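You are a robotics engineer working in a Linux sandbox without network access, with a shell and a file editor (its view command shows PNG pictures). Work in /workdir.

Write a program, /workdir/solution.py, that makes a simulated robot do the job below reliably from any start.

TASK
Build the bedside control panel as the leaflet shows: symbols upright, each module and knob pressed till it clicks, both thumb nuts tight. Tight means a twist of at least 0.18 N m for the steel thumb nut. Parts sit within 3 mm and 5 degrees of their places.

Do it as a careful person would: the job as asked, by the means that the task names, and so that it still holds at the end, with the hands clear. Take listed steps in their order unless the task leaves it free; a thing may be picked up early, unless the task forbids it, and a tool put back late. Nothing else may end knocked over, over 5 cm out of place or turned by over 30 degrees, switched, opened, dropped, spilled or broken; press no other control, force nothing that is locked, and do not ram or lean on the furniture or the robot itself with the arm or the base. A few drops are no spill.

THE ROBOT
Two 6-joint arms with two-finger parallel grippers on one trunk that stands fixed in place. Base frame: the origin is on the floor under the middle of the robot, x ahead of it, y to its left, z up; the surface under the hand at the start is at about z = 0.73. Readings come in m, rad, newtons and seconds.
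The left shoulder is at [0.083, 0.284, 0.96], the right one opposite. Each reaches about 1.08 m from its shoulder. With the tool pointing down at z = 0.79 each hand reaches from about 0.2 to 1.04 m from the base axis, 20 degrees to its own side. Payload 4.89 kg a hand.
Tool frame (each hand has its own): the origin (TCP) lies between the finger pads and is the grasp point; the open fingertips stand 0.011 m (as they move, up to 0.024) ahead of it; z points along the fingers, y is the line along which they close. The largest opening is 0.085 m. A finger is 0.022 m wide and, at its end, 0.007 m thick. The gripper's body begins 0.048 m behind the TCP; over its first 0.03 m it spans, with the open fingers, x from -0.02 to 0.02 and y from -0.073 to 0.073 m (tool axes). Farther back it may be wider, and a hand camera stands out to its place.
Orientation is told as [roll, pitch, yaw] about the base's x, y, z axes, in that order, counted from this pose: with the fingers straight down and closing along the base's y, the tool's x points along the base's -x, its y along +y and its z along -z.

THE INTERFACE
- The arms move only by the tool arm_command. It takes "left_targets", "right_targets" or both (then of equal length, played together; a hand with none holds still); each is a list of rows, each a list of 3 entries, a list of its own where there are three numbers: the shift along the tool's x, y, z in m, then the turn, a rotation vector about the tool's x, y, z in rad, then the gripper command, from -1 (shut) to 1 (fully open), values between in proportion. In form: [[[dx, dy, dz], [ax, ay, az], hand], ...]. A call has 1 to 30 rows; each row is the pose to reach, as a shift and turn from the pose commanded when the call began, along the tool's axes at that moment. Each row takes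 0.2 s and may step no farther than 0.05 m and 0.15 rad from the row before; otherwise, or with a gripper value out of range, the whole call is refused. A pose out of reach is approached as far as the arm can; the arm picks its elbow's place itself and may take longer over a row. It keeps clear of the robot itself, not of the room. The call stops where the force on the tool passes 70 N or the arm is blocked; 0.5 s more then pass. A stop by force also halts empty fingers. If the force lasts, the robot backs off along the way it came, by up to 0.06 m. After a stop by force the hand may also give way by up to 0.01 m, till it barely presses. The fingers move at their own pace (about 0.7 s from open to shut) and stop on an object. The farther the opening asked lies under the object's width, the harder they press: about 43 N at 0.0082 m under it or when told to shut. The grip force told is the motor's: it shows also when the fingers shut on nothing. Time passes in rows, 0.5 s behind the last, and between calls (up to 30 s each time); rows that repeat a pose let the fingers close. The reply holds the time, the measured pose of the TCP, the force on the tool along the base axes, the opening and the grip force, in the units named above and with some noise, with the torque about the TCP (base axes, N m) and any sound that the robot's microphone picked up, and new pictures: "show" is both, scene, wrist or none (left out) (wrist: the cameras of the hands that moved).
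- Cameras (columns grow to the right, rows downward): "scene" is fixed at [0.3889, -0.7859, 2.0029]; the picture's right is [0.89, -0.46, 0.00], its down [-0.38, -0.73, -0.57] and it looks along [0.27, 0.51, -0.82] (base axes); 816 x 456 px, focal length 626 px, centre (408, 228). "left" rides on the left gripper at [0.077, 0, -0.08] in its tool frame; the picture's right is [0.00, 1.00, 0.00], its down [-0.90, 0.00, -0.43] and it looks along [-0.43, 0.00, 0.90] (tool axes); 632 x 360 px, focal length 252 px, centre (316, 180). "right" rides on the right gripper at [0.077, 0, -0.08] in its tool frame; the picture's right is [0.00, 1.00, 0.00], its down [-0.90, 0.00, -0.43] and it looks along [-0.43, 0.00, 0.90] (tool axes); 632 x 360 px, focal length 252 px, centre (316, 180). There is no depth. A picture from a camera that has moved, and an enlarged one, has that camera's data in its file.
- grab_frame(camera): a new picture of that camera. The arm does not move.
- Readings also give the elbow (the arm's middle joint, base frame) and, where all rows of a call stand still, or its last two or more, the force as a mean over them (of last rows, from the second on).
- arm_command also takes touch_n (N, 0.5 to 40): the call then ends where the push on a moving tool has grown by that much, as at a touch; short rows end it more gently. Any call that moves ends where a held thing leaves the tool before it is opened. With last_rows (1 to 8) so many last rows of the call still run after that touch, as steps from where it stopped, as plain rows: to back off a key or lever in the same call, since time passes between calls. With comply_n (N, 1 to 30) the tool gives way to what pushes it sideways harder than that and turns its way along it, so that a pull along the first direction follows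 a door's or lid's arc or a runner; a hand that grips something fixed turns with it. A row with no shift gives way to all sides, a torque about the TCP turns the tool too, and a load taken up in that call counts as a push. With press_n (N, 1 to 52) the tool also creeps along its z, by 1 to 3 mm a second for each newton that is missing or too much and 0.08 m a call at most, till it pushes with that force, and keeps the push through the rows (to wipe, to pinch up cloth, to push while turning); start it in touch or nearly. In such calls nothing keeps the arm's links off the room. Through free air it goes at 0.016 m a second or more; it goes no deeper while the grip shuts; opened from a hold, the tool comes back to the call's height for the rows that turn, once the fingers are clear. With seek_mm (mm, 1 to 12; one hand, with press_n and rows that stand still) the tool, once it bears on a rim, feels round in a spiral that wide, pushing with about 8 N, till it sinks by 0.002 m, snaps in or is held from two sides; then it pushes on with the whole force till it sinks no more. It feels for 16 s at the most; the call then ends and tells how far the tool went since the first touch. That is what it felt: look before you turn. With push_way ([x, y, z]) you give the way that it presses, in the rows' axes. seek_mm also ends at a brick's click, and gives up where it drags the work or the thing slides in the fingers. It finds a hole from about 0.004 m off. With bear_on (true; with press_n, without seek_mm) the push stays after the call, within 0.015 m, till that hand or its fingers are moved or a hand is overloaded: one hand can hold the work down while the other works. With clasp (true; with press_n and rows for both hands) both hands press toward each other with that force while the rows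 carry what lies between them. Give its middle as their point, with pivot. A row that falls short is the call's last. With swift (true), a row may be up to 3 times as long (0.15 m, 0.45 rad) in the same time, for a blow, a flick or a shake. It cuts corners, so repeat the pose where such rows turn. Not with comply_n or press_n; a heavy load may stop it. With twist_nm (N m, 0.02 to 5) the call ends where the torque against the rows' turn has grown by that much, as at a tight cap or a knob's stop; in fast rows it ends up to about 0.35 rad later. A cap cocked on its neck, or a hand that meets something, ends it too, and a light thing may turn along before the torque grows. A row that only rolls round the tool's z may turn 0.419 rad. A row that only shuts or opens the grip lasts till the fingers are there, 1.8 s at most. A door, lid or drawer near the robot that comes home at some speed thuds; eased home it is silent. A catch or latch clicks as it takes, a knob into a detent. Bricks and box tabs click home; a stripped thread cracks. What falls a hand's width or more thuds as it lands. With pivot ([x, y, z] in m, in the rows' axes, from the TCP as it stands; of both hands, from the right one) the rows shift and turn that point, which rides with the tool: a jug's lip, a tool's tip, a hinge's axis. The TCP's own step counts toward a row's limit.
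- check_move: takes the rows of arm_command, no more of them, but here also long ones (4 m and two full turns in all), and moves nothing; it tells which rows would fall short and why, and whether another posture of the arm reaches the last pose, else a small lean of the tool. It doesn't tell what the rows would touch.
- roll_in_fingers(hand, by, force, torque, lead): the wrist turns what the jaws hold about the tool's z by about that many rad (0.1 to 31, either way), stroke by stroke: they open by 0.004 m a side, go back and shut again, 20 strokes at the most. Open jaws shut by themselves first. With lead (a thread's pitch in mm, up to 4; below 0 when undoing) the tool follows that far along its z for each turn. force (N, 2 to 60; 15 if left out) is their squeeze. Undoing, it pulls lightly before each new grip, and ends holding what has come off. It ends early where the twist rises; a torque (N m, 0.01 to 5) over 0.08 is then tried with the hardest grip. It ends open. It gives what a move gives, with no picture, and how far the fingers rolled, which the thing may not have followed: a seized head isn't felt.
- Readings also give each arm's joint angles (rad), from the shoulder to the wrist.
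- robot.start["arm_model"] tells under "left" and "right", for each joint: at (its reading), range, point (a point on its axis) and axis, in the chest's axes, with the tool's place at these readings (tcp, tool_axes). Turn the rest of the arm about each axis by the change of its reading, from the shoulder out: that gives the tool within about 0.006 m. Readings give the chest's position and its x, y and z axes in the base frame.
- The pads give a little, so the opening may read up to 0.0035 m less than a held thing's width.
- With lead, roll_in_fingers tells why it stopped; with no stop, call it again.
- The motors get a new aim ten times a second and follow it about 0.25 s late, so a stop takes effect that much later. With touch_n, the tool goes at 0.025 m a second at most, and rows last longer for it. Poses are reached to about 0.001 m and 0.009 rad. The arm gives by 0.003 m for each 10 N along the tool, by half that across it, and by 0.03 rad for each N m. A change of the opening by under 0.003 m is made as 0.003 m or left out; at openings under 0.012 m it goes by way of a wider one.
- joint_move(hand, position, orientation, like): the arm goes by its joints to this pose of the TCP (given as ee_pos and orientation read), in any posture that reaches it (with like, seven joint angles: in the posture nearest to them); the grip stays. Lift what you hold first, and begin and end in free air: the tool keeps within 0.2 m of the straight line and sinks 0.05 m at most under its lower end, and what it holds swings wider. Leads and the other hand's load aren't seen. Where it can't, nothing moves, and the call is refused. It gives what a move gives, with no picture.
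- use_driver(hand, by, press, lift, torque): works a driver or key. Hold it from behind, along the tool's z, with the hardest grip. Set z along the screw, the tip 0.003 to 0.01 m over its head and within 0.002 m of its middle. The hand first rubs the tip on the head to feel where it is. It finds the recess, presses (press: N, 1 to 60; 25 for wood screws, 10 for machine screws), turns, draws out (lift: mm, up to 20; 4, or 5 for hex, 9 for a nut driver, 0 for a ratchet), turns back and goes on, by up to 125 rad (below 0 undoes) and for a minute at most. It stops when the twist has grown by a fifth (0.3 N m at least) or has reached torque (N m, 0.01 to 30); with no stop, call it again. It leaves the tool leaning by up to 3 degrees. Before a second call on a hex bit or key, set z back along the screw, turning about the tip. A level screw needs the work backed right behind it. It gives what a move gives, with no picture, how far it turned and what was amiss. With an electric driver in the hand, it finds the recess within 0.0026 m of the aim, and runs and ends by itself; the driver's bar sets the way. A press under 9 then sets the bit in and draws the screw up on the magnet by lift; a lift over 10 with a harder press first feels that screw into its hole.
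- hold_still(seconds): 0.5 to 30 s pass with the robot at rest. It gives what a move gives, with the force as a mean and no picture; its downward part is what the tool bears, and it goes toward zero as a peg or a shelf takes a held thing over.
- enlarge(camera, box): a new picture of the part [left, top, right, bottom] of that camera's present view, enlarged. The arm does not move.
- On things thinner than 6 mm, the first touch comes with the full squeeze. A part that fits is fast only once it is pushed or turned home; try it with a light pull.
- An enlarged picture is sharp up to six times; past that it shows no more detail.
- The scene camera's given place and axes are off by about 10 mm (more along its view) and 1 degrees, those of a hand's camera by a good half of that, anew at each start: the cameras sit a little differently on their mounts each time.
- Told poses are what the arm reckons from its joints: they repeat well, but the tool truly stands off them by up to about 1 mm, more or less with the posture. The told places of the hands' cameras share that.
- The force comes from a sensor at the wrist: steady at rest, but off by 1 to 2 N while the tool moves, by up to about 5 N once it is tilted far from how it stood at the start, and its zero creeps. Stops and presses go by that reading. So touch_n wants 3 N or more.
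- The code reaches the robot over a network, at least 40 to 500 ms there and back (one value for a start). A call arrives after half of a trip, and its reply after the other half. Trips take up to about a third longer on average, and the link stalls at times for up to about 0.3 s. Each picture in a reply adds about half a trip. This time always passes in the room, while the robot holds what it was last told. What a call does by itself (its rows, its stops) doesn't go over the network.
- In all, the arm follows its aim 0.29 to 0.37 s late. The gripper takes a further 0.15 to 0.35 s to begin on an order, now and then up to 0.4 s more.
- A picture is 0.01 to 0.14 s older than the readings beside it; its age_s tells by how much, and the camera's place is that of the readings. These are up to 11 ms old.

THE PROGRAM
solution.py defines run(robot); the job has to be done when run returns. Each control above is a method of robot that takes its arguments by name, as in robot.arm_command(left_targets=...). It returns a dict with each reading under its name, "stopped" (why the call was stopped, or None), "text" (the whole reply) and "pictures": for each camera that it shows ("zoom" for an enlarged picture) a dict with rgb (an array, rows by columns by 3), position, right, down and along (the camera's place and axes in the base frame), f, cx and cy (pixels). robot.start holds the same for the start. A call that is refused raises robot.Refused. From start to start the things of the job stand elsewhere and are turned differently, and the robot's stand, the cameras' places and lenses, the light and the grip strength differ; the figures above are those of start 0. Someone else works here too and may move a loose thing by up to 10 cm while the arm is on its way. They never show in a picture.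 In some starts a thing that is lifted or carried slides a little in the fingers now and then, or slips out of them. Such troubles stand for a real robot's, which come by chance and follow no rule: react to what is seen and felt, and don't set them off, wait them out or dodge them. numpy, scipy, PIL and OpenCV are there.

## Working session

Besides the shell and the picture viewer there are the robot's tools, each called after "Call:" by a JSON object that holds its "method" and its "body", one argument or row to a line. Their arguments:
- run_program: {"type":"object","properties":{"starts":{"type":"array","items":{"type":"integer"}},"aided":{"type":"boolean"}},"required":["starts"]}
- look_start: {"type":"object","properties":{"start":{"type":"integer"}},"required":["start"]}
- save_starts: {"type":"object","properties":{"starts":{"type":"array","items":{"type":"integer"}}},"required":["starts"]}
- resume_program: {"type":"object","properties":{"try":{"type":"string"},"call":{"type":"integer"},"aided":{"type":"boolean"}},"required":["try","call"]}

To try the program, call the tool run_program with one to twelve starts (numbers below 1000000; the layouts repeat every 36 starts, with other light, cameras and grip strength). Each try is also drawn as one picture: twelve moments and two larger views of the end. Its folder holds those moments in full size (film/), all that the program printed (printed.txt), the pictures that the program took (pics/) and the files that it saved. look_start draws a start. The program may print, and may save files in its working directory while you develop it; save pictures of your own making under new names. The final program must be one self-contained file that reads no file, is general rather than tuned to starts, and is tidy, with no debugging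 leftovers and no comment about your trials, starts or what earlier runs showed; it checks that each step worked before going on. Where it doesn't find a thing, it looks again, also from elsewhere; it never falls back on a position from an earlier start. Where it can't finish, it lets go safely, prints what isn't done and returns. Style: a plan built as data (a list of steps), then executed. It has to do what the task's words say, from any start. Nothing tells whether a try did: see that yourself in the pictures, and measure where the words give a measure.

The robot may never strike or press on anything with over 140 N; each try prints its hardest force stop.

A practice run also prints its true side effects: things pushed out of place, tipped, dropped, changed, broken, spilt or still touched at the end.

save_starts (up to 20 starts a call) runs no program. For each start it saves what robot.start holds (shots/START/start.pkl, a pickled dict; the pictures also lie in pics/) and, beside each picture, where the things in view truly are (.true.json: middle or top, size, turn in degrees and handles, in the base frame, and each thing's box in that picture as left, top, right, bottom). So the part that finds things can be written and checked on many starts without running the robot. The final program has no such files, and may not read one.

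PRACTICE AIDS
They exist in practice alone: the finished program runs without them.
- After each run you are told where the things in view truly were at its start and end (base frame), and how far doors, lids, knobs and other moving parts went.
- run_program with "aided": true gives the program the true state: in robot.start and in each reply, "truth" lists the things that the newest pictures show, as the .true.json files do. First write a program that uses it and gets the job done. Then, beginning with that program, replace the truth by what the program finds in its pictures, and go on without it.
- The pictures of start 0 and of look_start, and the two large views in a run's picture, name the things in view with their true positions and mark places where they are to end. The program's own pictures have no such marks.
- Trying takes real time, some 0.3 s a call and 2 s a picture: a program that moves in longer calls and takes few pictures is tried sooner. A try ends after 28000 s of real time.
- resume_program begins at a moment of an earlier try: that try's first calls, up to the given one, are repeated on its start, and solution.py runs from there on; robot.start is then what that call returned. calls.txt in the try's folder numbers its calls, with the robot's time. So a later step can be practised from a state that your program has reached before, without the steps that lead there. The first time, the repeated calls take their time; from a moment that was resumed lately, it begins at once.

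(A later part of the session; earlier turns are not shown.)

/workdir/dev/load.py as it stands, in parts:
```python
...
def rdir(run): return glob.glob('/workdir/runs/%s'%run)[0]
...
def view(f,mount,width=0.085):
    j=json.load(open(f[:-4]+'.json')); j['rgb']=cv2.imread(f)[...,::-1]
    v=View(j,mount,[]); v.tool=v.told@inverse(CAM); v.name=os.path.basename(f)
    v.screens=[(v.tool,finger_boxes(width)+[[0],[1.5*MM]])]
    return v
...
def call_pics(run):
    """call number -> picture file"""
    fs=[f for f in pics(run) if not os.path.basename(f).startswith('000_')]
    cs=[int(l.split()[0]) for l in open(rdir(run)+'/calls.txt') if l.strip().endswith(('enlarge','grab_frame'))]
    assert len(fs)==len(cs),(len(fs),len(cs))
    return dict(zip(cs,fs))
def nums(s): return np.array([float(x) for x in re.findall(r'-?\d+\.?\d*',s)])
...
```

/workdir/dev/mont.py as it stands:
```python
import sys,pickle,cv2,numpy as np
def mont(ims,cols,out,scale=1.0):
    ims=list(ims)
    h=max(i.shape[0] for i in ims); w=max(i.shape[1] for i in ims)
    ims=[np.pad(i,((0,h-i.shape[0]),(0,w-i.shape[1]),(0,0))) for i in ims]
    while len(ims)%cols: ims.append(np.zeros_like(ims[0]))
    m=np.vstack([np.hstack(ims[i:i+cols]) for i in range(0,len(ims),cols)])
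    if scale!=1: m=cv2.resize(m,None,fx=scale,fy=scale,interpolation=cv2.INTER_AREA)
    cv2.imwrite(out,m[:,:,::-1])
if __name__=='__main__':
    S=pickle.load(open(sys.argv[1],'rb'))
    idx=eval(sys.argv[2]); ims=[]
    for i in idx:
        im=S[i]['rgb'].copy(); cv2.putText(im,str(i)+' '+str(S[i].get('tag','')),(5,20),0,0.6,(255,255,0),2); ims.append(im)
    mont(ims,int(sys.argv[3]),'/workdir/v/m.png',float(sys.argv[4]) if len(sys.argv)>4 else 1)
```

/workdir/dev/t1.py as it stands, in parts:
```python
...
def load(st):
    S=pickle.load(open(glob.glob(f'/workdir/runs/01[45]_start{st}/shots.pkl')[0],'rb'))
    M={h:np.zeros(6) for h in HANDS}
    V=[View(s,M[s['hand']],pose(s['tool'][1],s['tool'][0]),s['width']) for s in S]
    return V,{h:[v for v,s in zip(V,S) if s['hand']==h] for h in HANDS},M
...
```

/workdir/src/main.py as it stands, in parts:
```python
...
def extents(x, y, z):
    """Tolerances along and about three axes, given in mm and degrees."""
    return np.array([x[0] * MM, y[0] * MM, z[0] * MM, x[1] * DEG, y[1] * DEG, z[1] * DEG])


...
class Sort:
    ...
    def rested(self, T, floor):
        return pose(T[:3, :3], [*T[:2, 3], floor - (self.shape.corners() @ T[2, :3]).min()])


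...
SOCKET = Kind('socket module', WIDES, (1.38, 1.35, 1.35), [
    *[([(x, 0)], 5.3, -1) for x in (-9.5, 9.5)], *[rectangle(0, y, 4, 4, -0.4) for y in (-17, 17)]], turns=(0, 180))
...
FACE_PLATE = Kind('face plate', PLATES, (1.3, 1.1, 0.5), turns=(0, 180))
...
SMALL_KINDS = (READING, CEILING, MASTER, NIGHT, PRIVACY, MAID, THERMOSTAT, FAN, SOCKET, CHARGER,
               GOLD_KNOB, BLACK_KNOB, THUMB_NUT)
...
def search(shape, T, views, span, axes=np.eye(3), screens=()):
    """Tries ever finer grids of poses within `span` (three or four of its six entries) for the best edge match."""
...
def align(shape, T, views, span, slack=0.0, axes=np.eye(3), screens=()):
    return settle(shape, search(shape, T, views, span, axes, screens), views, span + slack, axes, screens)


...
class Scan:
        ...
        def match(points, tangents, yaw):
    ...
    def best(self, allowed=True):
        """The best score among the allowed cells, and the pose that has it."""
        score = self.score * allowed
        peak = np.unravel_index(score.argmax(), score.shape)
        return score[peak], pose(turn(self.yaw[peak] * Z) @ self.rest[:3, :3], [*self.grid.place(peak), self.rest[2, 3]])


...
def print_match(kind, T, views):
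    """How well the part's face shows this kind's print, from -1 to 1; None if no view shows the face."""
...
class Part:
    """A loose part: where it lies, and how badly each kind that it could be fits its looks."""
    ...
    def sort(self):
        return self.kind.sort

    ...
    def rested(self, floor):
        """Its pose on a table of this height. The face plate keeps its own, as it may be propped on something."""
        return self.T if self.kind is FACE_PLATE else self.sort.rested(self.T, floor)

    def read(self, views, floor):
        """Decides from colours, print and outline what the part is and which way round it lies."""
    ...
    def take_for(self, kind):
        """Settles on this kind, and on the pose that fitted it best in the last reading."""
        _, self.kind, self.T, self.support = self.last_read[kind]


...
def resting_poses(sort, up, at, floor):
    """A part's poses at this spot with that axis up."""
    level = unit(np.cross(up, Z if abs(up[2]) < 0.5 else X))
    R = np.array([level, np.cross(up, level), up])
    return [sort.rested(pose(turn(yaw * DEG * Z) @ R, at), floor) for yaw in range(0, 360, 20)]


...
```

```bash
cd /workdir; awk -F'[][ ]' '$2>=160 && $2<=290' runs/036_start221/log.txt | grep -v "       .* up\[" | cut -c1-210 | head -190
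```

```text
[160 467]     l {} [0.7845, -0.091, 0.7795] F [0.0, -0.1, 0.7] Tz 0.02 w 0.0524   
[162 469]    sits WIDE sup 0.90 d [ 0.3  0.4 -4.7] w [-0.  -0.1 -0.4] (0.7848 -0.0912 0.7551)
[162 469] STEP snap_in charger module cpu 122 mem 263
[164 473]    inspect WIDE sup 0.94 d [ 0.1 -0.2 -0.5] w [ 0.  -0.  -0.1] (1.0056 0.4245 0.7428)
[164 473]    read True charger module (1.0056 0.4245 0.7428) up[0 0 1] sup 0.96 [-1.9, 10.6]
[165 479]     l {'touch_n': 6} [1.0005, 0.4222, 0.7577] F [-0.1, -0.5, 0.9] Tz 0.05 w 0.0583   
[165 479]     lower from [ -0.4  -0.2 -65.2] short 0.7 off [ 0.4 -0.2] 0.2 deg
[166 481]     l {} [1.0004, 0.4221, 0.7578] F [-0.3, -0.4, 1.1] Tz 0.04 w 0.0475   
[167 483]   picked charger module left cost 0.8 hold z [ 0.   -0.38 -0.92] y [1. 0. 0.] up [-0. -0.  1.]
[169 486]    measure_load WIDE sup 0.47 d [0.  1.1 5. ] w [-0.4 -4.3  0.4] (0.6252 0.2993 0.8077)
[169 486]    measure_load WIDE sup 0.66 d [-0.   0.5  6.9] w [-0.4  7.   0.1] (0.6255 0.2987 0.8059)
[169 486]    measure_load WIDE sup 0.55 d [2.7 0.5 2.7] w [-0.3 -3.3  0.4] (0.6229 0.2978 0.8100)
[169 486]    measure_load WIDE sup 0.69 d [0.6 0.7 6.5] w [-0.3  7.3  0.3] (0.6248 0.2987 0.8062)
[169 486]    measure_load WIDE sup 0.79 d [-2.7 -0.2 14.4] w [  0.3 -22.6   0.7] (0.6282 0.2990 0.7983)
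[171 492]     l {'touch_n': 4} [0.6181, 0.2968, 0.7815] F [0.0, -0.3, 1.9] Tz 0.03 w 0.0475 stopped in row 12 (left hand): the force on the tool changed by as much as was asked; the commanded pose now lies on t
[171 492]     lower from [ -3.    0.6 -67.4] short 21.2 off [ 0.8 -0. ] 0.2 deg
[171 492] TROUBLE something is in the way under the charger module (0.6250 0.3000 0.7433) 
[179 510] stock 14 cpu 162
[181 544]    measure_load WIDE sup 0.63 d [-0.   0.9 -0.3] w [-0.8  0.8 -0.4] (0.6263 0.2996 0.8147)
[181 544]    measure_load WIDE sup 0.64 d [-0.   0.9 -0.3] w [-0.8  0.8 -0.4] (0.6263 0.2996 0.8147)
[181 544]    measure_load WIDE sup 0.63 d [-0.3  0.9 -0.2] w [-0.8  0.7 -0.4] (0.6262 0.2994 0.8146)
[181 544]    measure_load WIDE sup 0.56 d [ 4.9 -0.4  0.7] w [-0.3 -2.8 -0.2] (0.6277 0.3045 0.8137)
[181 544]    measure_load WIDE sup 0.59 d [ 7.2 -0.8 -0.8] w [ 0.2 -0.1  0.1] (0.6285 0.3067 0.8151)
[182 548]     l {'touch_n': 4} [0.6289, 0.308, 0.7815] F [0.2, 1.0, 1.3] Tz 0.08 w 0.0475 stopped in row 14 (left hand): the force on the tool changed by as much as was asked; the commanded pose now lies on the
[182 548]     lower from [ -0.8   0.6 -75.5] short 21.6 off [0.4 0. ] 0.3 deg
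[182 548] TROUBLE something is in the way under the charger module (0.6250 0.3000 0.7433) 
[189 561] stock 15 cpu 190
[191 592]    measure_load WIDE sup 0.65 d [0.  0.3 0.8] w [ 0.2 -0.4 -0.3] (0.6242 0.2993 0.8134)
[191 592]    measure_load WIDE sup 0.67 d [-0.   0.3  0.8] w [ 0.1 -0.4 -0.3] (0.6242 0.2993 0.8134)
[191 592]    measure_load WIDE sup 0.66 d [-1.4 -0.   2. ] w [ 0.4  0.9 -0.2] (0.6248 0.3006 0.8122)
[191 592]    measure_load WIDE sup 0.66 d [0.1 0.3 0.7] w [ 0.2 -0.3 -0.3] (0.6242 0.2992 0.8134)
[191 592]    measure_load WIDE sup 0.62 d [3.  0.5 1.3] w [ 0.2 -4.9 -0.8] (0.6235 0.2964 0.8128)
[192 596]     l {'touch_n': 4} [0.6251, 0.2918, 0.7819] F [-0.6, -1.9, 2.9] Tz -0.01 w 0.0475 stopped in row 13 (left hand): the force on the tool changed by as much as was asked; the commanded pose now lies on
[192 596]     lower from [  0.8   0.7 -74.1] short 21.2 off [0.3 0.4] 0.2 deg
[192 596] TROUBLE something is in the way under the charger module (0.6250 0.3000 0.7433) 
[199 610] stock 15 cpu 217
[201 639]    measure_load WIDE sup 0.61 d [-0.  -0.3 -0.5] w [0.1 0.2 0. ] (0.6251 0.2994 0.8141)
[201 639]    measure_load WIDE sup 0.63 d [-0.1  0.1 -0.5] w [0.2 0.2 0.5] (0.6254 0.2992 0.8140)
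[201 639]    measure_load WIDE sup 0.63 d [-0.1 -0.1 -0.5] w [-0.   0.2 -0. ] (0.6251 0.2992 0.8140)
[201 639]    measure_load WIDE sup 0.63 d [ 1.5 -0.1  1.2] w [ 0.4 -2.8  0. ] (0.6259 0.3007 0.8123)
[201 639]    measure_load WIDE sup 0.63 d [ 0.1 -0.2 -0.6] w [-0.   0.2  0.1] (0.6252 0.2994 0.8141)
[202 643]     l {'touch_n': 4} [0.6286, 0.3086, 0.7814] F [1.0, 0.9, 1.2] Tz 0.03 w 0.0475 stopped in row 13 (left hand): the force on the tool changed by as much as was asked; the commanded pose now lies on th
[202 643]     lower from [ -0.    0.6 -74.8] short 21.3 off [0.2 0.6] 0.4 deg
[202 643] TROUBLE something is in the way under the charger module (0.6250 0.3000 0.7433) 
[207 656]     l {} [0.6427, 0.2791, 0.9386] F [-0.4, -0.7, 1.1] Tz 0.0 w 0.0343 stopped in row 8 (left hand): the held thing left the tool; the commanded pose is now the measured one thud 
[207 656] TROUBLE the charger module slipped out of the fingers (0.6367 0.2816 0.9393) 
[208 658]     l {} [0.6427, 0.2792, 0.9387] F [-0.6, -0.8, 1.0] Tz 0.0 w 0.0448   
[214 670] stock 16 cpu 255
[216 703]    inspect WIDE sup 0.98 d [ 0.1  0.2 -0.2] w [-0.  0. -0.] (0.6252 0.2903 0.7431)
[216 703]    read True charger module (0.6252 0.2903 0.7431) up[ 0  0 -1] sup 0.98 [2.5, 2.5]
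[217 708]     l {'touch_n': 6} [0.6205, 0.2797, 0.7555] F [-1.1, -2.4, 2.4] Tz 0.02 w 0.0537   
[217 708]     lower from [ -0.7  -0.1 -66. ] short 0.1 off [0.1 0.8] 0.1 deg
[218 711]     l {} [0.6202, 0.2794, 0.7555] F [-1.3, -2.6, 2.5] Tz 0.02 w 0.0443   
[219 712]   picked charger module left cost 6.9 hold z [-0.71  0.    0.71] y [-0. -1. -0.] up [ 1.  0. -0.]
[221 717]    measure_load WIDE sup 0.81 d [-0.  -0.8  0.9] w [-0.4  0.2 -0.3] (0.6250 0.3000 0.8237)
[221 717]    measure_load WIDE sup 0.79 d [-0.  -0.8  0.9] w [-0.3 -0.3 -0.3] (0.6251 0.3000 0.8238)
[221 717]    measure_load WIDE sup 0.90 d [-0.7 -0.8  1.5] w [-0.6  3.3 -0.6] (0.6254 0.2996 0.8232)
[221 717]    measure_load WIDE sup 0.90 d [-0.7 -0.8  1.5] w [-0.6  3.3 -0.6] (0.6255 0.2996 0.8232)
[221 717]    measure_load WIDE sup 0.91 d [-0.7 -0.8  1.5] w [-0.6  3.3 -0.6] (0.6255 0.2996 0.8232)
[222 722]     l {'touch_n': 4} [0.6178, 0.3101, 0.7664] F [0.2, 2.1, 1.5] Tz -0.11 w 0.0443 stopped in row 20 (left hand): the force on the tool changed by as much as was asked; the commanded pose now lies on t
[222 722]     lower from [  0.1   0.1 -74.5] short 4.3 off [ 0.1 -0.1] 0.3 deg
[223 725]     l {} [0.6177, 0.3101, 0.7664] F [-0.2, 2.2, 0.5] Tz -0.11 w 0.0521   
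[224 726]   set down (0.6250 0.3000 0.7533)
[226 730]    inspect WIDE sup 0.97 d [-0.4  0.9 -0.2] w [ 0.   0.  -0.6] (0.6247 0.3009 0.7531)
[226 730]    read False charger module (0.6244 0.3006 0.7530) up[-1  0  0] sup 0.87 [4.8, 13.0]
[228 735]    inspect WIDE sup 0.55 d [ 2.6 -3.6 -0.1] w [-0.   0.  -5.5] (0.6270 0.2970 0.7532)
[228 735]    read False charger module (0.6268 0.2972 0.7535) up[1 0 0] sup 0.33 [11.4, 17.3]
[230 740]    inspect WIDE sup 0.88 d [-2.   3.6 -0.3] w [-0.  -0.   3.8] (0.6249 0.3008 0.7531)
[230 740]    read False charger module (0.6245 0.3006 0.7532) up[-1  0  0] sup 0.65 [8.1, 16.0]
[232 745]    inspect WIDE sup 0.60 d [ 3.1 -3.6 -0.1] w [-0.   0.  -3.7] (0.6276 0.2970 0.7532)
[232 745]    read True charger module (0.6277 0.2970 0.7532) up[-1  0  0] sup 0.60 [11.2, 13.7]
[233 750]     l {'touch_n': 6} [0.6207, 0.3073, 0.7654] F [-0.1, 2.2, 0.6] Tz -0.11 w 0.0551   
[233 750]     lower from [  3.6  -3.8 -56.2] short -0.2 off [0.4 0.4] 0.3 deg
[234 752]     l {} [0.6206, 0.3073, 0.7655] F [-0.2, 2.3, 0.6] Tz -0.12 w 0.0451   
[235 754]   picked charger module left cost 0.9 hold z [ 0.71  0.   -0.71] y [-0. -1. -0.] up [ 0. -0.  1.]
[237 758]    measure_load WIDE sup 0.93 d [ 0.  -0.4  4. ] w [-0.6  0.4 -0.3] (0.6751 0.3745 0.8095)
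[237 758]    measure_load WIDE sup 0.95 d [ 0.  -0.4  4. ] w [-0.6  0.4 -0.3] (0.6751 0.3745 0.8095)
[237 758]    measure_load WIDE sup 0.94 d [ 0.4 -0.4  4.5] w [-0.6  3.  -0.3] (0.6749 0.3748 0.8090)
[237 758]    measure_load WIDE sup 0.47 d [ 3.2 -1.4  5.2] w [ 0.2 20.   0. ] (0.6724 0.3764 0.8083)
[237 758]    measure_load WIDE sup 0.41 d [ 3.4 -1.   4.9] w [-0.5 21.8 -0.6] (0.6725 0.3767 0.8085)
[238 764]     l {'touch_n': 4} [0.6826, 0.3666, 0.7562] F [-0.9, -2.4, 1.2] Tz -0.17 w 0.0448   
[238 764]     lower from [ -0.1   0.6 -70.1] short 0.3 off [-0.6  0.6] 0.2 deg
[239 766]     l {} [0.6826, 0.3665, 0.7562] F [-0.8, -2.4, 1.6] Tz -0.16 w 0.0524   
[240 767]   set down (0.6750 0.3750 0.7433)
[242 770]    inspect WIDE sup 0.58 d [ 0.6  0.1 -0.2] w [-0.  -0.  -0.2] (0.6750 0.3757 0.7431)
[242 770]    read True charger module (0.6750 0.3757 0.7431) up[0 0 1] sup 0.61 [7.9, 11.4]
[243 775]     l {'touch_n': 6} [0.6747, 0.3755, 0.7679] F [-0.2, -0.3, 1.1] Tz 0.0 w 0.0524   
[243 775]     lower from [  0.2   0.  -52.7] short -0.3 off [-0.2 -0.2] 0.3 deg
[244 777]     l {} [0.6747, 0.3755, 0.7681] F [-0.2, 0.0, 1.3] Tz 0.01 w 0.0421   
[245 778]   picked charger module left cost 0.2 hold z [-0. -0. -1.] y [-0. -1.  0.] up [0. 0. 1.]
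[247 782]    measure_base PANEL sup 0.98 d [-0.1  0.2 -0.1] w [-0. -0.  0.] (0.7537 -0.0619 0.7292)
[248 782]    measure_load WIDE sup 0.76 d [ 0.1 -1.2 -1. ] w [-1.   5.7 -0.7] (0.7327 -0.1019 0.8141)
[248 782]    measure_load WIDE sup 0.81 d [ 0.2  1.  -1.1] w [0.8 5.7 0.7] (0.7323 -0.0997 0.8142)
[248 782]    measure_load WIDE sup 0.81 d [ 0.4  1.1 -1.4] w [0.7 5.9 0.6] (0.7320 -0.0997 0.8145)
[248 782]    measure_load WIDE sup 0.76 d [ 0.6 -0.4 -1.6] w [-0.4  6.1 -0.1] (0.7321 -0.1012 0.8148)
[248 782]    measure_load WIDE sup 0.73 d [-0.1  0.5  1.6] w [-0.2 -7.4 -0.1] (0.7326 -0.1002 0.8115)
[251 789]     l {'touch_n': 6} [0.7319, -0.0988, 0.7972] F [-0.2, 0.3, 1.2] Tz 0.0 w 0.0421   
[251 789]     lower from [ -1.    2.5 -41. ] short 0.1 off [ 0.3 -0.5] 0.2 deg
[252 791]     l {'touch_n': 4} [0.7308, -0.0985, 0.7964] F [0.0, -0.1, 1.3] Tz -0.01 w 0.0421 stopped in row 4 (left hand): the force on the tool changed by as much as was asked; the commanded pose now lies on 
[252 791]     lower from [ -0.3   0.5 -20.1] short 19.3 off [-0.8 -0.2] 0.1 deg
[253 802]     l {'press_n': 26, 'seek_mm': 4} [0.7272, -0.0914, 0.7959] F [-4.4, 0.9, 9.7] Tz 0.06 w 0.0421   ['the left tool went since the first touch: [-0.004, 0.0072, -0.0005]']
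[253 802] TROUBLE the charger module did not go in None 
[257 808]    measure_load WIDE sup 0.76 d [ 0.1 -0.4  0.2] w [-0.8 -1.6 -0.6] (0.6251 0.3002 0.8135)
[257 808]    measure_load WIDE sup 0.74 d [ 0.2 -0.4  0.1] w [-0.7 -1.4 -0.6] (0.6250 0.3002 0.8136)
[257 808]    measure_load WIDE sup 0.79 d [ 0.9 -0.5 -0.7] w [-0.6 -0.2 -0.3] (0.6243 0.3001 0.8144)
[257 808]    measure_load WIDE sup 0.74 d [ 1.4  0.2 -1.4] w [-0.   0.7  0.1] (0.6237 0.3007 0.8151)
[257 808]    measure_load WIDE sup 0.78 d [ 1.3 -0.  -1.3] w [0.  0.7 0.2] (0.6239 0.3005 0.8150)
[258 814]     l {'touch_n': 4} [0.6235, 0.3017, 0.7697] F [0.4, 0.3, 1.4] Tz 0.0 w 0.0421 stopped in row 18 (left hand): the force on the tool changed by as much as was asked; the commanded pose now lies on the
[258 814]     lower from [  0.6   0.1 -74.2] short 6.4 off [ 0.3 -0.4] 0.3 deg
[259 815]     l {} [0.6234, 0.3017, 0.7697] F [-0.1, 0.6, 0.9] Tz 0.0 w 0.0521   
[260 817]   set down (0.6250 0.3000 0.7433)
[262 820]    measure_base PANEL sup 0.98 d [ 0.  -0.1  0. ] w [-0. -0. -0.] (0.7538 -0.0620 0.7293)
[263 820]    sits WIDE sup 0.63 d [ 0.3 -2.9 -1.6] w [ 0.  -0.6  0.2] (0.7344 -0.1026 0.7584)
[265 824]    inspect WIDE sup 0.63 d [-0.4  1.9 -0.3] w [-0.  -0.  -1.2] (0.6249 0.3016 0.7430)
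[265 824]    read True charger module (0.6249 0.3017 0.7430) up[0 0 1] sup 0.63 [9.7, 11.6]
[266 830]     l {'touch_n': 6} [0.6254, 0.3012, 0.7683] F [-0.3, 0.4, 0.9] Tz 0.01 w 0.0548   
[266 830]     lower from [  0.1   1.6 -51.9] short 0.3 off [ 0.5 -0.5] 0.2 deg
[267 832]     l {} [0.6253, 0.3011, 0.7683] F [-0.3, 0.2, 1.4] Tz 0.01 w 0.0421   
[268 834]   picked charger module left cost 0.1 hold z [-0. -0. -1.] y [-0. -1.  0.] up [0. 0. 1.]
[270 837]    measure_base PANEL sup 0.98 d [0.  0.1 0. ] w [-0. -0. -0.] (0.7538 -0.0619 0.7293)
[271 837]    measure_load WIDE sup 0.79 d [-0.1  1.   1.3] w [0.5 7.3 0.2] (0.7329 -0.0984 0.8130)
[271 837]    measure_load WIDE sup 0.74 d [-0.1  0.   1.3] w [0.4 7.3 0.1] (0.7331 -0.0993 0.8130)
[271 837]    measure_load WIDE sup 0.82 d [-0.4  0.5  1.7] w [0.9 7.1 0.5] (0.7333 -0.0988 0.8126)
[271 837]    measure_load WIDE sup 0.74 d [-0.2  0.1  1.5] w [0.3 7.2 0.1] (0.7332 -0.0993 0.8128)
[271 837]    measure_load WIDE sup 0.78 d [-0.4  0.4  1.7] w [0.9 7.1 0.5] (0.7333 -0.0989 0.8126)
[274 845]     l {'touch_n': 6} [0.731, -0.1013, 0.8] F [-0.7, -0.1, 1.3] Tz 0.01 w 0.0421   
[274 845]     lower from [ -2.1  -2.  -39.9] short 0.3 off [-0.1 -0. ] 0.1 deg
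[275 846]     l {'touch_n': 4} [0.7312, -0.1015, 0.7992] F [-0.6, 0.4, 2.0] Tz 0.01 w 0.0421 stopped in row 3 (left hand): the force on the tool changed by as much as was asked; the commanded pose now lies on t
[275 846]     lower from [  0.1   0.  -20.3] short 19.5 off [ 0.1 -0.2] 0.1 deg
[276 864]     l {'press_n': 26, 'seek_mm': 4} [0.7237, -0.0939, 0.7987] F [-0.4, -3.1, 9.0] Tz 0.06 w 0.0421   ['the left tool went since the first touch: [-0.0075, 0.0074, -0.0004]']
[276 864] TROUBLE the charger module did not go in None 
[280 870]    measure_load WIDE sup 0.73 d [-0.3 -1.  -0.4] w [ 0.4 -0.7  0.3] (0.6252 0.2992 0.8129)
[280 870]    measure_load WIDE sup 0.72 d [-0.1 -1.  -0.5] w [ 0.3 -0.2  0.2] (0.6251 0.2992 0.8131)
[280 870]    measure_load WIDE sup 0.75 d [ 0.2  0.1 -1. ] w [-0.2  0.6 -0.1] (0.6247 0.3002 0.8135)
[280 870]    measure_load WIDE sup 0.72 d [-0.5 -0.9 -0.1] w [ 0.2 -0.9  0.1] (0.6255 0.2993 0.8126)
[280 870]    measure_load WIDE sup 0.72 d [-0.5 -0.9 -0.1] w [ 0.3 -0.9  0.1] (0.6255 0.2993 0.8126)
[281 875]     l {'touch_n': 4} [0.6235, 0.2989, 0.7729] F [-0.4, 0.1, 1.8] Tz 0.01 w 0.0421 stopped in row 17 (left hand): the force on the tool changed by as much as was asked; the commanded pose now lies on t
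[281 875]     lower from [ -0.    0.5 -73.6] short 7.5 off [ 1.5 -0. ] 0.2 deg
[282 877]     l {} [0.6235, 0.2989, 0.7729] F [-0.2, 0.2, 1.1] Tz 0.01 w 0.0521   
[283 878]   set down (0.6250 0.3000 0.7433)
[285 881]    measure_base PANEL sup 0.98 d [ 0.1 -0.3  0. ] w [-0. -0.  0.] (0.7539 -0.0622 0.7293)
[286 881]    sits WIDE sup 0.62 d [-0.1 -3.5 -1. ] w [ 0.2  0.1 -0.2] (0.7342 -0.1033 0.7590)
[288 886]    inspect WIDE sup 0.63 d [-0.3  0.3 -0.4] w [-0.  -0.  -0.1] (0.6263 0.3002 0.7429)
[288 886]    read True charger module (0.6263 0.3002 0.7429) up[0 0 1] sup 0.62 [9.5, 10.7]
[289 891]     l {'touch_n': 6} [0.6265, 0.2998, 0.7676] F [-0.1, -0.2, 1.3] Tz 0.01 w 0.0548   
[289 891]     lower from [ -1.2   0.  -51.3] short -0.4 off [ 0.2 -0.4] 0.4 deg
[290 893]     l {} [0.6265, 0.2998, 0.7678] F [-0.1, 0.1, 1.3] Tz 0.01 w 0.0421   
```

```bash
cd /workdir; awk -F'[][ ]' '$2>=290 && $2<=345' runs/036_start221/log.txt | grep -v "       .* up\[" | cut -c1-180 | head -70; cd runs/036_start221; python - <<'E'
import cv2,glob,numpy as np,sys
sys.path.insert(0,'/workdir/dev')
from mont import mont
fs=[sorted(glob.glob('f%04d*'%n))[k] for n,k in ((169,1),(169,4),(181,0),(216,0),(226,0),(228,0),(232,0),(242,0),(248,1))]
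mont([cv2.imread(f)[...,::-1] for f in fs],3,'/workdir/v/a.png',1)
E
```

```text
[290 893]     l {} [0.6265, 0.2998, 0.7678] F [-0.1, 0.1, 1.3] Tz 0.01 w 0.0421   
[291 895]   picked charger module left cost 0.1 hold z [-0. -0. -1.] y [-0. -1.  0.] up [0. 0. 1.]
[293 898]    measure_base PANEL sup 0.98 d [-0.1  0.1 -0.2] w [-0. -0. -0.] (0.7538 -0.0620 0.7292)
[294 898]    measure_load WIDE sup 0.81 d [ 0.  -0.1 -2. ] w [0.5 5.7 0.5] (0.7357 -0.0995 0.8166)
[294 898]    measure_load WIDE sup 0.83 d [ 0. -0. -2.] w [0.6 5.7 0.6] (0.7356 -0.0994 0.8166)
[294 898]    measure_load WIDE sup 0.83 d [-0.5  0.6 -1.4] w [0.6 5.2 0.6] (0.7360 -0.0986 0.8159)
[294 898]    measure_load WIDE sup 0.79 d [ 0.  -0.2 -2. ] w [0.6 5.7 0.6] (0.7357 -0.0996 0.8165)
[294 898]    measure_load WIDE sup 0.79 d [-0.2 -0.6 -1.7] w [-0.1  5.5  0. ] (0.7360 -0.0999 0.8163)
[296 904]     l {'touch_n': 6} [0.7323, -0.1, 0.8053] F [0.1, -0.1, 2.2] Tz 0.0 w 0.0421 stopped in row 12 (left hand): the force on the tool changed by as much as was asked; the c
[296 904]     lower from [ -3.6  -0.9 -43.5] short 9.4 off [0.3 0.2] 0.3 deg
[296 904] TROUBLE something lies on the seat of the charger module (0.7341 -0.0997 0.7552) 
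[303 919] stock 15 cpu 276
[305 938]    measure_load WIDE sup 0.75 d [-0.2 -0.2 -0.7] w [-0.3  1.5 -0.2] (0.6257 0.3001 0.8151)
[305 938]    measure_load WIDE sup 0.72 d [-0.3  0.3 -0.6] w [0.9 1.3 0.7] (0.6260 0.2998 0.8150)
[305 938]    measure_load WIDE sup 0.83 d [-1.7  1.   0.9] w [ 0.8 -0.5  0.5] (0.6257 0.2982 0.8135)
[305 938]    measure_load WIDE sup 0.75 d [-1.5 -0.5  0.7] w [-0.3 -0.2 -0.4] (0.6246 0.2994 0.8137)
[305 938]    measure_load WIDE sup 0.83 d [-0.5  1.   2.7] w [  0.1 -32.3  -0.4] (0.6264 0.2992 0.8117)
[306 943]     l {'touch_n': 4} [0.6272, 0.3026, 0.7705] F [-0.1, 0.5, 1.7] Tz 0.03 w 0.0421 stopped in row 17 (left hand): the force on the tool changed by as much as was asked; th
[306 943]     lower from [ -0.2   0.3 -75.9] short 9.2 off [0.1 0.4] 0.1 deg
[307 945]     l {} [0.6271, 0.3026, 0.7705] F [-0.1, 0.6, 1.3] Tz 0.04 w 0.0521   
[308 946]   set down (0.6250 0.3000 0.7433)
[311 954]    measure_base PANEL sup 0.95 d [-1.   0.3  0.3] w [-0.  -0.   0.1] (0.7529 -0.0618 0.7285)
[312 954]    sits WIDE sup 0.64 d [-0.5 -2.1  0.9] w [ 0.4 -0.5 -0.1] (0.7327 -0.1015 0.7602)
[324 984] stock 16 cpu 288
[324 984]   round stray None
[324 984]   stray None cpu 302
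[327 1018]    inspect WIDE sup 0.65 d [-2.3 -2.1 -0.5] w [ 0.  -0.   0.6] (0.6228 0.2984 0.7428)
[327 1018]    read False charger module (0.6232 0.2984 0.7433) up[ 0  0 -1] sup 0.40 [15.6, 15.6]
[329 1021]    inspect WIDE sup 0.99 d [ 1.1  0.3 -0.3] w [ 0.  -0.  -0.6] (0.6243 0.2987 0.7430)
[329 1021]    read True charger module (0.6243 0.2987 0.7430) up[ 0  0 -1] sup 0.97 [2.6, 2.6]
[330 1027]     l {'touch_n': 6} [0.632, 0.308, 0.7553] F [0.1, 1.2, -0.1] Tz 0.09 w 0.0548   
[330 1027]     lower from [  0.9  -0.3 -67.2] short -0.1 off [-0.2 -0.2] 0.3 deg
[331 1030]     l {} [0.632, 0.308, 0.7554] F [0.5, 1.1, 0.1] Tz 0.08 w 0.0443   
[332 1031]   picked charger module left cost 6.8 hold z [0.71 0.   0.71] y [0. 1. 0.] up [-1.  0.  0.]
[334 1035]    measure_load WIDE sup 0.75 d [-0.1  0.3  1.3] w [-0.3  1.2 -0.1] (0.6245 0.3003 0.8227)
[334 1035]    measure_load WIDE sup 0.82 d [-0.   0.   1.1] w [-0.6  0.3 -0.4] (0.6247 0.3001 0.8229)
[334 1035]    measure_load WIDE sup 0.88 d [-0.6 -0.   1.7] w [-0.8  3.3 -0.4] (0.6251 0.3005 0.8223)
[334 1035]    measure_load WIDE sup 0.38 d [ 0.1  0.3 -0.6] w [ 0.3 -9.7  0.2] (0.6244 0.3002 0.8246)
[334 1035]    measure_load WIDE sup 0.43 d [ 0.1  0.3 -0.8] w [  0.1 -12.3  -0. ] (0.6244 0.3002 0.8247)
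[335 1041]     l {'touch_n': 4} [0.617, 0.291, 0.7668] F [-0.5, -2.1, 3.0] Tz 0.12 w 0.0443 stopped in row 20 (left hand): the force on the tool changed by as much as was asked; th
[335 1041]     lower from [  0.1  -0.  -73.6] short 4.4 off [0.2 0.4] 0.3 deg
[336 1042]     l {} [0.617, 0.291, 0.7667] F [-0.8, -1.8, 2.1] Tz 0.1 w 0.0521   
[337 1044]   set down (0.6250 0.3000 0.7533)
[339 1048]    inspect WIDE sup 0.70 d [-4.  -4.6 -0.1] w [-0.   0.  -0.4] (0.6211 0.2959 0.7532)
[339 1048]    read False charger module (0.6211 0.2959 0.7533) up[-1  0  0] sup 0.68 [5.5, 13.6]
[341 1051]    inspect WIDE sup 0.80 d [ 1.1  1.4 -0.1] w [ 0.  -0.   0.2] (0.6222 0.2972 0.7532)
[341 1051]    read True charger module (0.6222 0.2972 0.7532) up[-1  0  0] sup 0.80 [3.6, 12.8]
[342 1056]     l {'touch_n': 6} [0.6309, 0.3064, 0.7656] F [0.1, 1.1, -0.3] Tz 0.08 w 0.0551   
[342 1056]     lower from [  1.7   1.5 -55.6] short 0.0 off [ 0.7 -0.3] 0.4 deg
[343 1058]     l {} [0.631, 0.3064, 0.7657] F [0.2, 1.0, -0.3] Tz 0.07 w 0.0443   
[344 1060]   picked charger module left cost 0.7 hold z [ 0.71  0.   -0.71] y [0. 1. 0.] up [0. 0. 1.]
```

View /workdir/v/a.png

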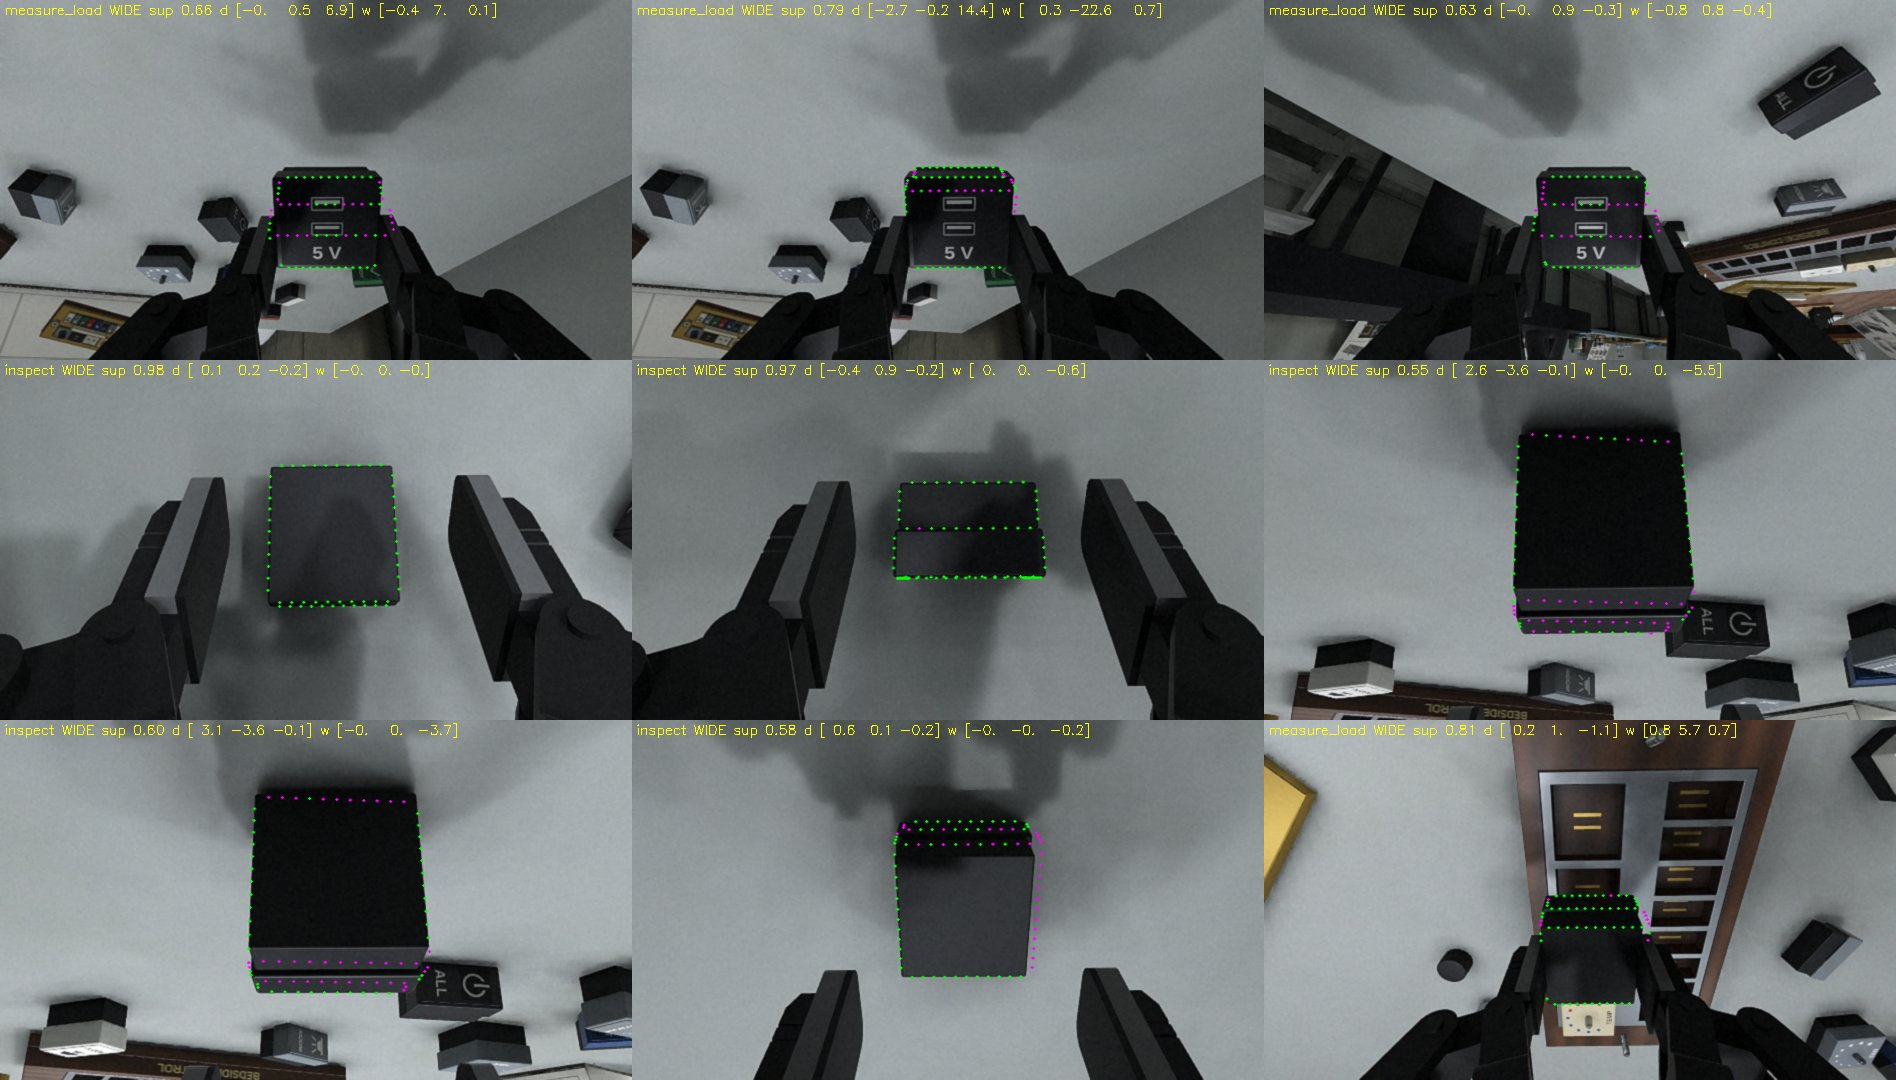

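```bash
cd /workdir/dev; export OMP_NUM_THREADS=1 OPENBLAS_NUM_THREADS=1; cat > t42.py <<'E'
"""close-up reads of modules: cache poses; then re-read from each flip"""
from load import *
import pickle, main
from multiprocessing import Pool
KN={k.name:k for k in (*SMALL_KINDS,FACE_PLATE)}
def collect(run):
    c='/workdir/dev/reads_%s.pkl'%run
    if os.path.exists(c): return pickle.load(open(c,'rb'))
    try: cp=call_pics(run)
    except AssertionError: return []
    mounts={}; out=[]; floors={}; lines=[re.match(r'\[(\d+) \d+\] +(.*)',l) for l in open(rdir(run)+'/log.txt')]; lines=[(int(m[1]),m[2]) for m in lines if m]
    for i,(n,t) in enumerate(lines):
        if t.startswith('calibrate'):
            side=cp[n].split('_')[-1][:-4]; mounts[side]=nums(re.search(r'\[(.*)\]',t)[1])/1000; floors[side]=nums(re.search(r'\((.*?)\)',t)[1])[2]
        g=re.match(r'read \S+ (.*(?:switch|module)) \((.*)\) up\[(.*?)\] sup (\S+)',t)
        if not(g and n in cp): continue
        kind,at,up=KN[g[1]],nums(g[2]),nums(g[3]); best=None
        w=next((float(m[1]) for _,u in lines[i:] for m in [re.match(r"[lr] \{'touch_n': 6\}.* w (\S+)",u)] if m),.054)
        for side in mounts:
            v=view(cp[n],mounts[side],w)
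            for T in resting_poses(kind.sort,up,at,floors[side]):
                T,s=align(kind.sort.shape,T,[v],extents((1,0),(1,0),(0,11)))
                s-=np.linalg.norm(T[:3,3]-at)*100
                if kind.ink is not None and up[2]>.5: s+=.1*(print_match(kind,T,[v]) or 0)
                if best is None or s>best[0]: best=(s,side,T)
        out.append((run,n,cp[n],mounts[best[1]],floors[best[1]],w,kind.name,best[2],float(g[4])))
    pickle.dump(out,open(c,'wb')); return out
def job(run):
    res=[]
    for run,n,f,mount,floor,w,name,T0,sup in collect(run):
        v=view(f,mount,w); kind=KN[name]; r=[]
        for flip in Part.FLIPS:
            T,s=align(kind.sort.shape,kind.sort.rested(T0@flip,floor),[v],extents((7,0),(7,0),(0,10)),extents((0,.02),(0,.02),(.3,.02)))
            if abs(T[2,:3]).max()<.97: continue
            p=Part(kind,T); p.read([v],floor); p.take_for(kind)
            r.append((bool(p.T[:3,2]@T0[:3,2]>.9), bool(p.T[:3,1]@T0[:3,1]>.9) or kind is SOCKET or T0[2,2]<.5, round(float(p.support),2),round(float(p.misfit[kind]),1)))
        res.append((run,n,name,np.rint(T0[2,:3]),sup,r))
    return res
if __name__=='__main__':
    runs=sorted(os.path.basename(d) for a in sys.argv[1:] for d in glob.glob('/workdir/runs/'+a))
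    with Pool(2) as P: R=sum(P.map(job,runs,1),[])
    bad=[x for x in R if not all(a and b for a,b,*_ in x[5])]
    for x in bad: print(x[0][-3:],x[1],x[2][:8],x[3],x[4],' '.join('%s%s %.2f %.1f|'%('zZ'[a],'yY'[bool(b)],s,m) for a,b,s,m in x[5]))
    print(len(R),'first wrong',sum(not(x[5][0][0] and x[5][0][1]) for x in R if x[5]),'others wrong',sum(not(a and b) for x in R for a,b,*_ in x[5][1:]))
E
time timeout 570 python t42.py '036*' '034*' | tail -70
```

```text
181 116 fan spee [0. 0. 1.] 0.77 ZY 0.76 0.1| ZY 0.76 0.4| Zy 0.31 12.9| Zy 0.31 12.9|
182 62 thermost [0. 0. 1.] 0.83 ZY 0.83 1.6| ZY 0.83 1.9| Zy 0.50 13.1| Zy 0.50 13.1|
196 62 thermost [0. 0. 1.] 0.88 ZY 0.89 2.6| ZY 0.89 2.9| Zy 0.47 14.4| Zy 0.47 14.4|
196 120 fan spee [0. 0. 1.] 0.82 ZY 0.82 -0.7| ZY 0.82 -0.4| Zy 0.29 15.0| Zy 0.29 15.0|
196 130 fan spee [0. 0. 1.] 0.86 ZY 0.86 2.0| ZY 0.86 2.3| zy 0.66 11.6| zY 0.66 11.6|
200 60 thermost [0. 0. 1.] 0.81 ZY 0.81 2.2| ZY 0.81 2.5| Zy 0.46 13.5| Zy 0.46 13.5|
201 61 thermost [0. 0. 1.] 0.87 ZY 0.86 -0.2| ZY 0.86 0.1| Zy 0.44 14.4| Zy 0.44 14.4|
201 102 charger  [0. 0. 1.] 0.98 ZY 0.98 0.4| ZY 0.98 0.7| zy 0.57 11.8| zY 0.57 11.8|
201 120 fan spee [0. 0. 1.] 0.82 ZY 0.82 0.1| ZY 0.82 0.4| Zy 0.33 13.2| Zy 0.33 13.2|
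202 94 charger  [0. 0. 1.] 0.94 ZY 0.94 -2.2| ZY 0.94 -1.9| zy 0.61 8.2| zY 0.61 8.2|
205 102 charger  [0. 0. 1.] 0.98 ZY 0.98 -1.5| ZY 0.98 -1.2| zy 0.63 8.4| zY 0.63 8.4|
206 72 thermost [0. 0. 1.] 0.88 ZY 0.88 3.0| ZY 0.88 3.3| Zy 0.52 13.7| Zy 0.52 13.7|
209 131 fan spee [0. 0. 1.] 0.78 ZY 0.79 4.7| ZY 0.79 5.0| zy 0.67 10.3| zY 0.67 10.3|
209 385 reading  [1. 0. 0.] 0.79 zY 0.48 5.6| zY 0.48 5.6| zY 0.77 -0.6| zY 0.77 -0.3|
210 63 thermost [0. 0. 1.] 0.85 ZY 0.85 1.0| ZY 0.85 1.3| Zy 0.42 14.7| Zy 0.42 14.7|
212 117 fan spee [0. 0. 1.] 0.86 ZY 0.85 0.5| ZY 0.85 0.8| Zy 0.43 11.5| Zy 0.43 11.5|
213 93 charger  [0. 0. 1.] 0.9 ZY 0.90 0.8| ZY 0.90 1.1| zy 0.63 8.5| zY 0.63 8.5|
213 110 fan spee [0. 0. 1.] 0.81 ZY 0.80 1.1| ZY 0.80 1.4| zy 0.70 11.9| zY 0.70 11.9|
213 180 master s [1. 0. 0.] 0.88 ZY 0.88 3.9| ZY 0.88 3.9| zY 0.74 8.3| zY 0.74 8.3|
215 72 thermost [0. 0. 1.] 0.86 ZY 0.86 1.7| ZY 0.86 2.0| Zy 0.46 13.2| Zy 0.46 13.2|
221 122 thermost [0. 0. 1.] 0.82 ZY 0.82 2.4| ZY 0.82 2.7| Zy 0.38 14.9| Zy 0.38 14.9|
221 226 charger  [-1.  0.  0.] 0.87 zY 0.87 4.7| zY 0.87 4.7| zY 0.87 4.2| zY 0.87 4.2|
221 228 charger  [1. 0. 0.] 0.33 zY 0.37 10.3| zY 0.37 10.3| zY 0.87 3.3| zY 0.87 3.3|
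221 230 charger  [-1.  0.  0.] 0.65 zY 0.64 8.2| zY 0.64 8.2| zY 0.69 7.2| zY 0.69 7.2|
221 232 charger  [-1.  0.  0.] 0.6 zY 0.38 10.5| zY 0.38 10.5| zY 0.88 2.9| zY 0.88 2.9|
221 242 charger  [0. 0. 1.] 0.61 ZY 0.61 7.6| Zy 0.61 7.8| zy 0.89 3.5| zY 0.89 3.5|
221 265 charger  [0. 0. 1.] 0.63 ZY 0.63 9.6| Zy 0.63 9.7| zy 0.90 4.7| zY 0.90 4.7|
221 288 charger  [0. 0. 1.] 0.62 ZY 0.62 9.5| Zy 0.62 9.7| zy 0.91 4.4| zY 0.91 4.4|
221 329 charger  [ 0.  0. -1.] 0.97 ZY 0.99 2.3| ZY 0.99 2.3| zY 0.58 10.2| zY 0.58 10.5|
221 339 charger  [-1.  0.  0.] 0.68 ZY 0.68 5.4| ZY 0.68 5.4| zY 0.70 6.3| zY 0.70 6.3|
224 146 fan spee [0. 0. 1.] 0.9 ZY 0.90 0.2| ZY 0.90 0.5| Zy 0.42 11.0| Zy 0.42 11.0|
225 155 charger  [0. 0. 1.] 0.89 ZY 0.89 1.2| ZY 0.89 1.5| zy 0.59 9.7| zY 0.59 9.7|
225 261 master s [1. 0. 0.] 0.81 ZY 0.81 3.1| ZY 0.81 3.4| zY 0.61 9.8| zY 0.61 9.8|
554 first wrong 5 others wrong 74
real	2m51.304s
user	5m25.631s
sys	0m0.462s
```

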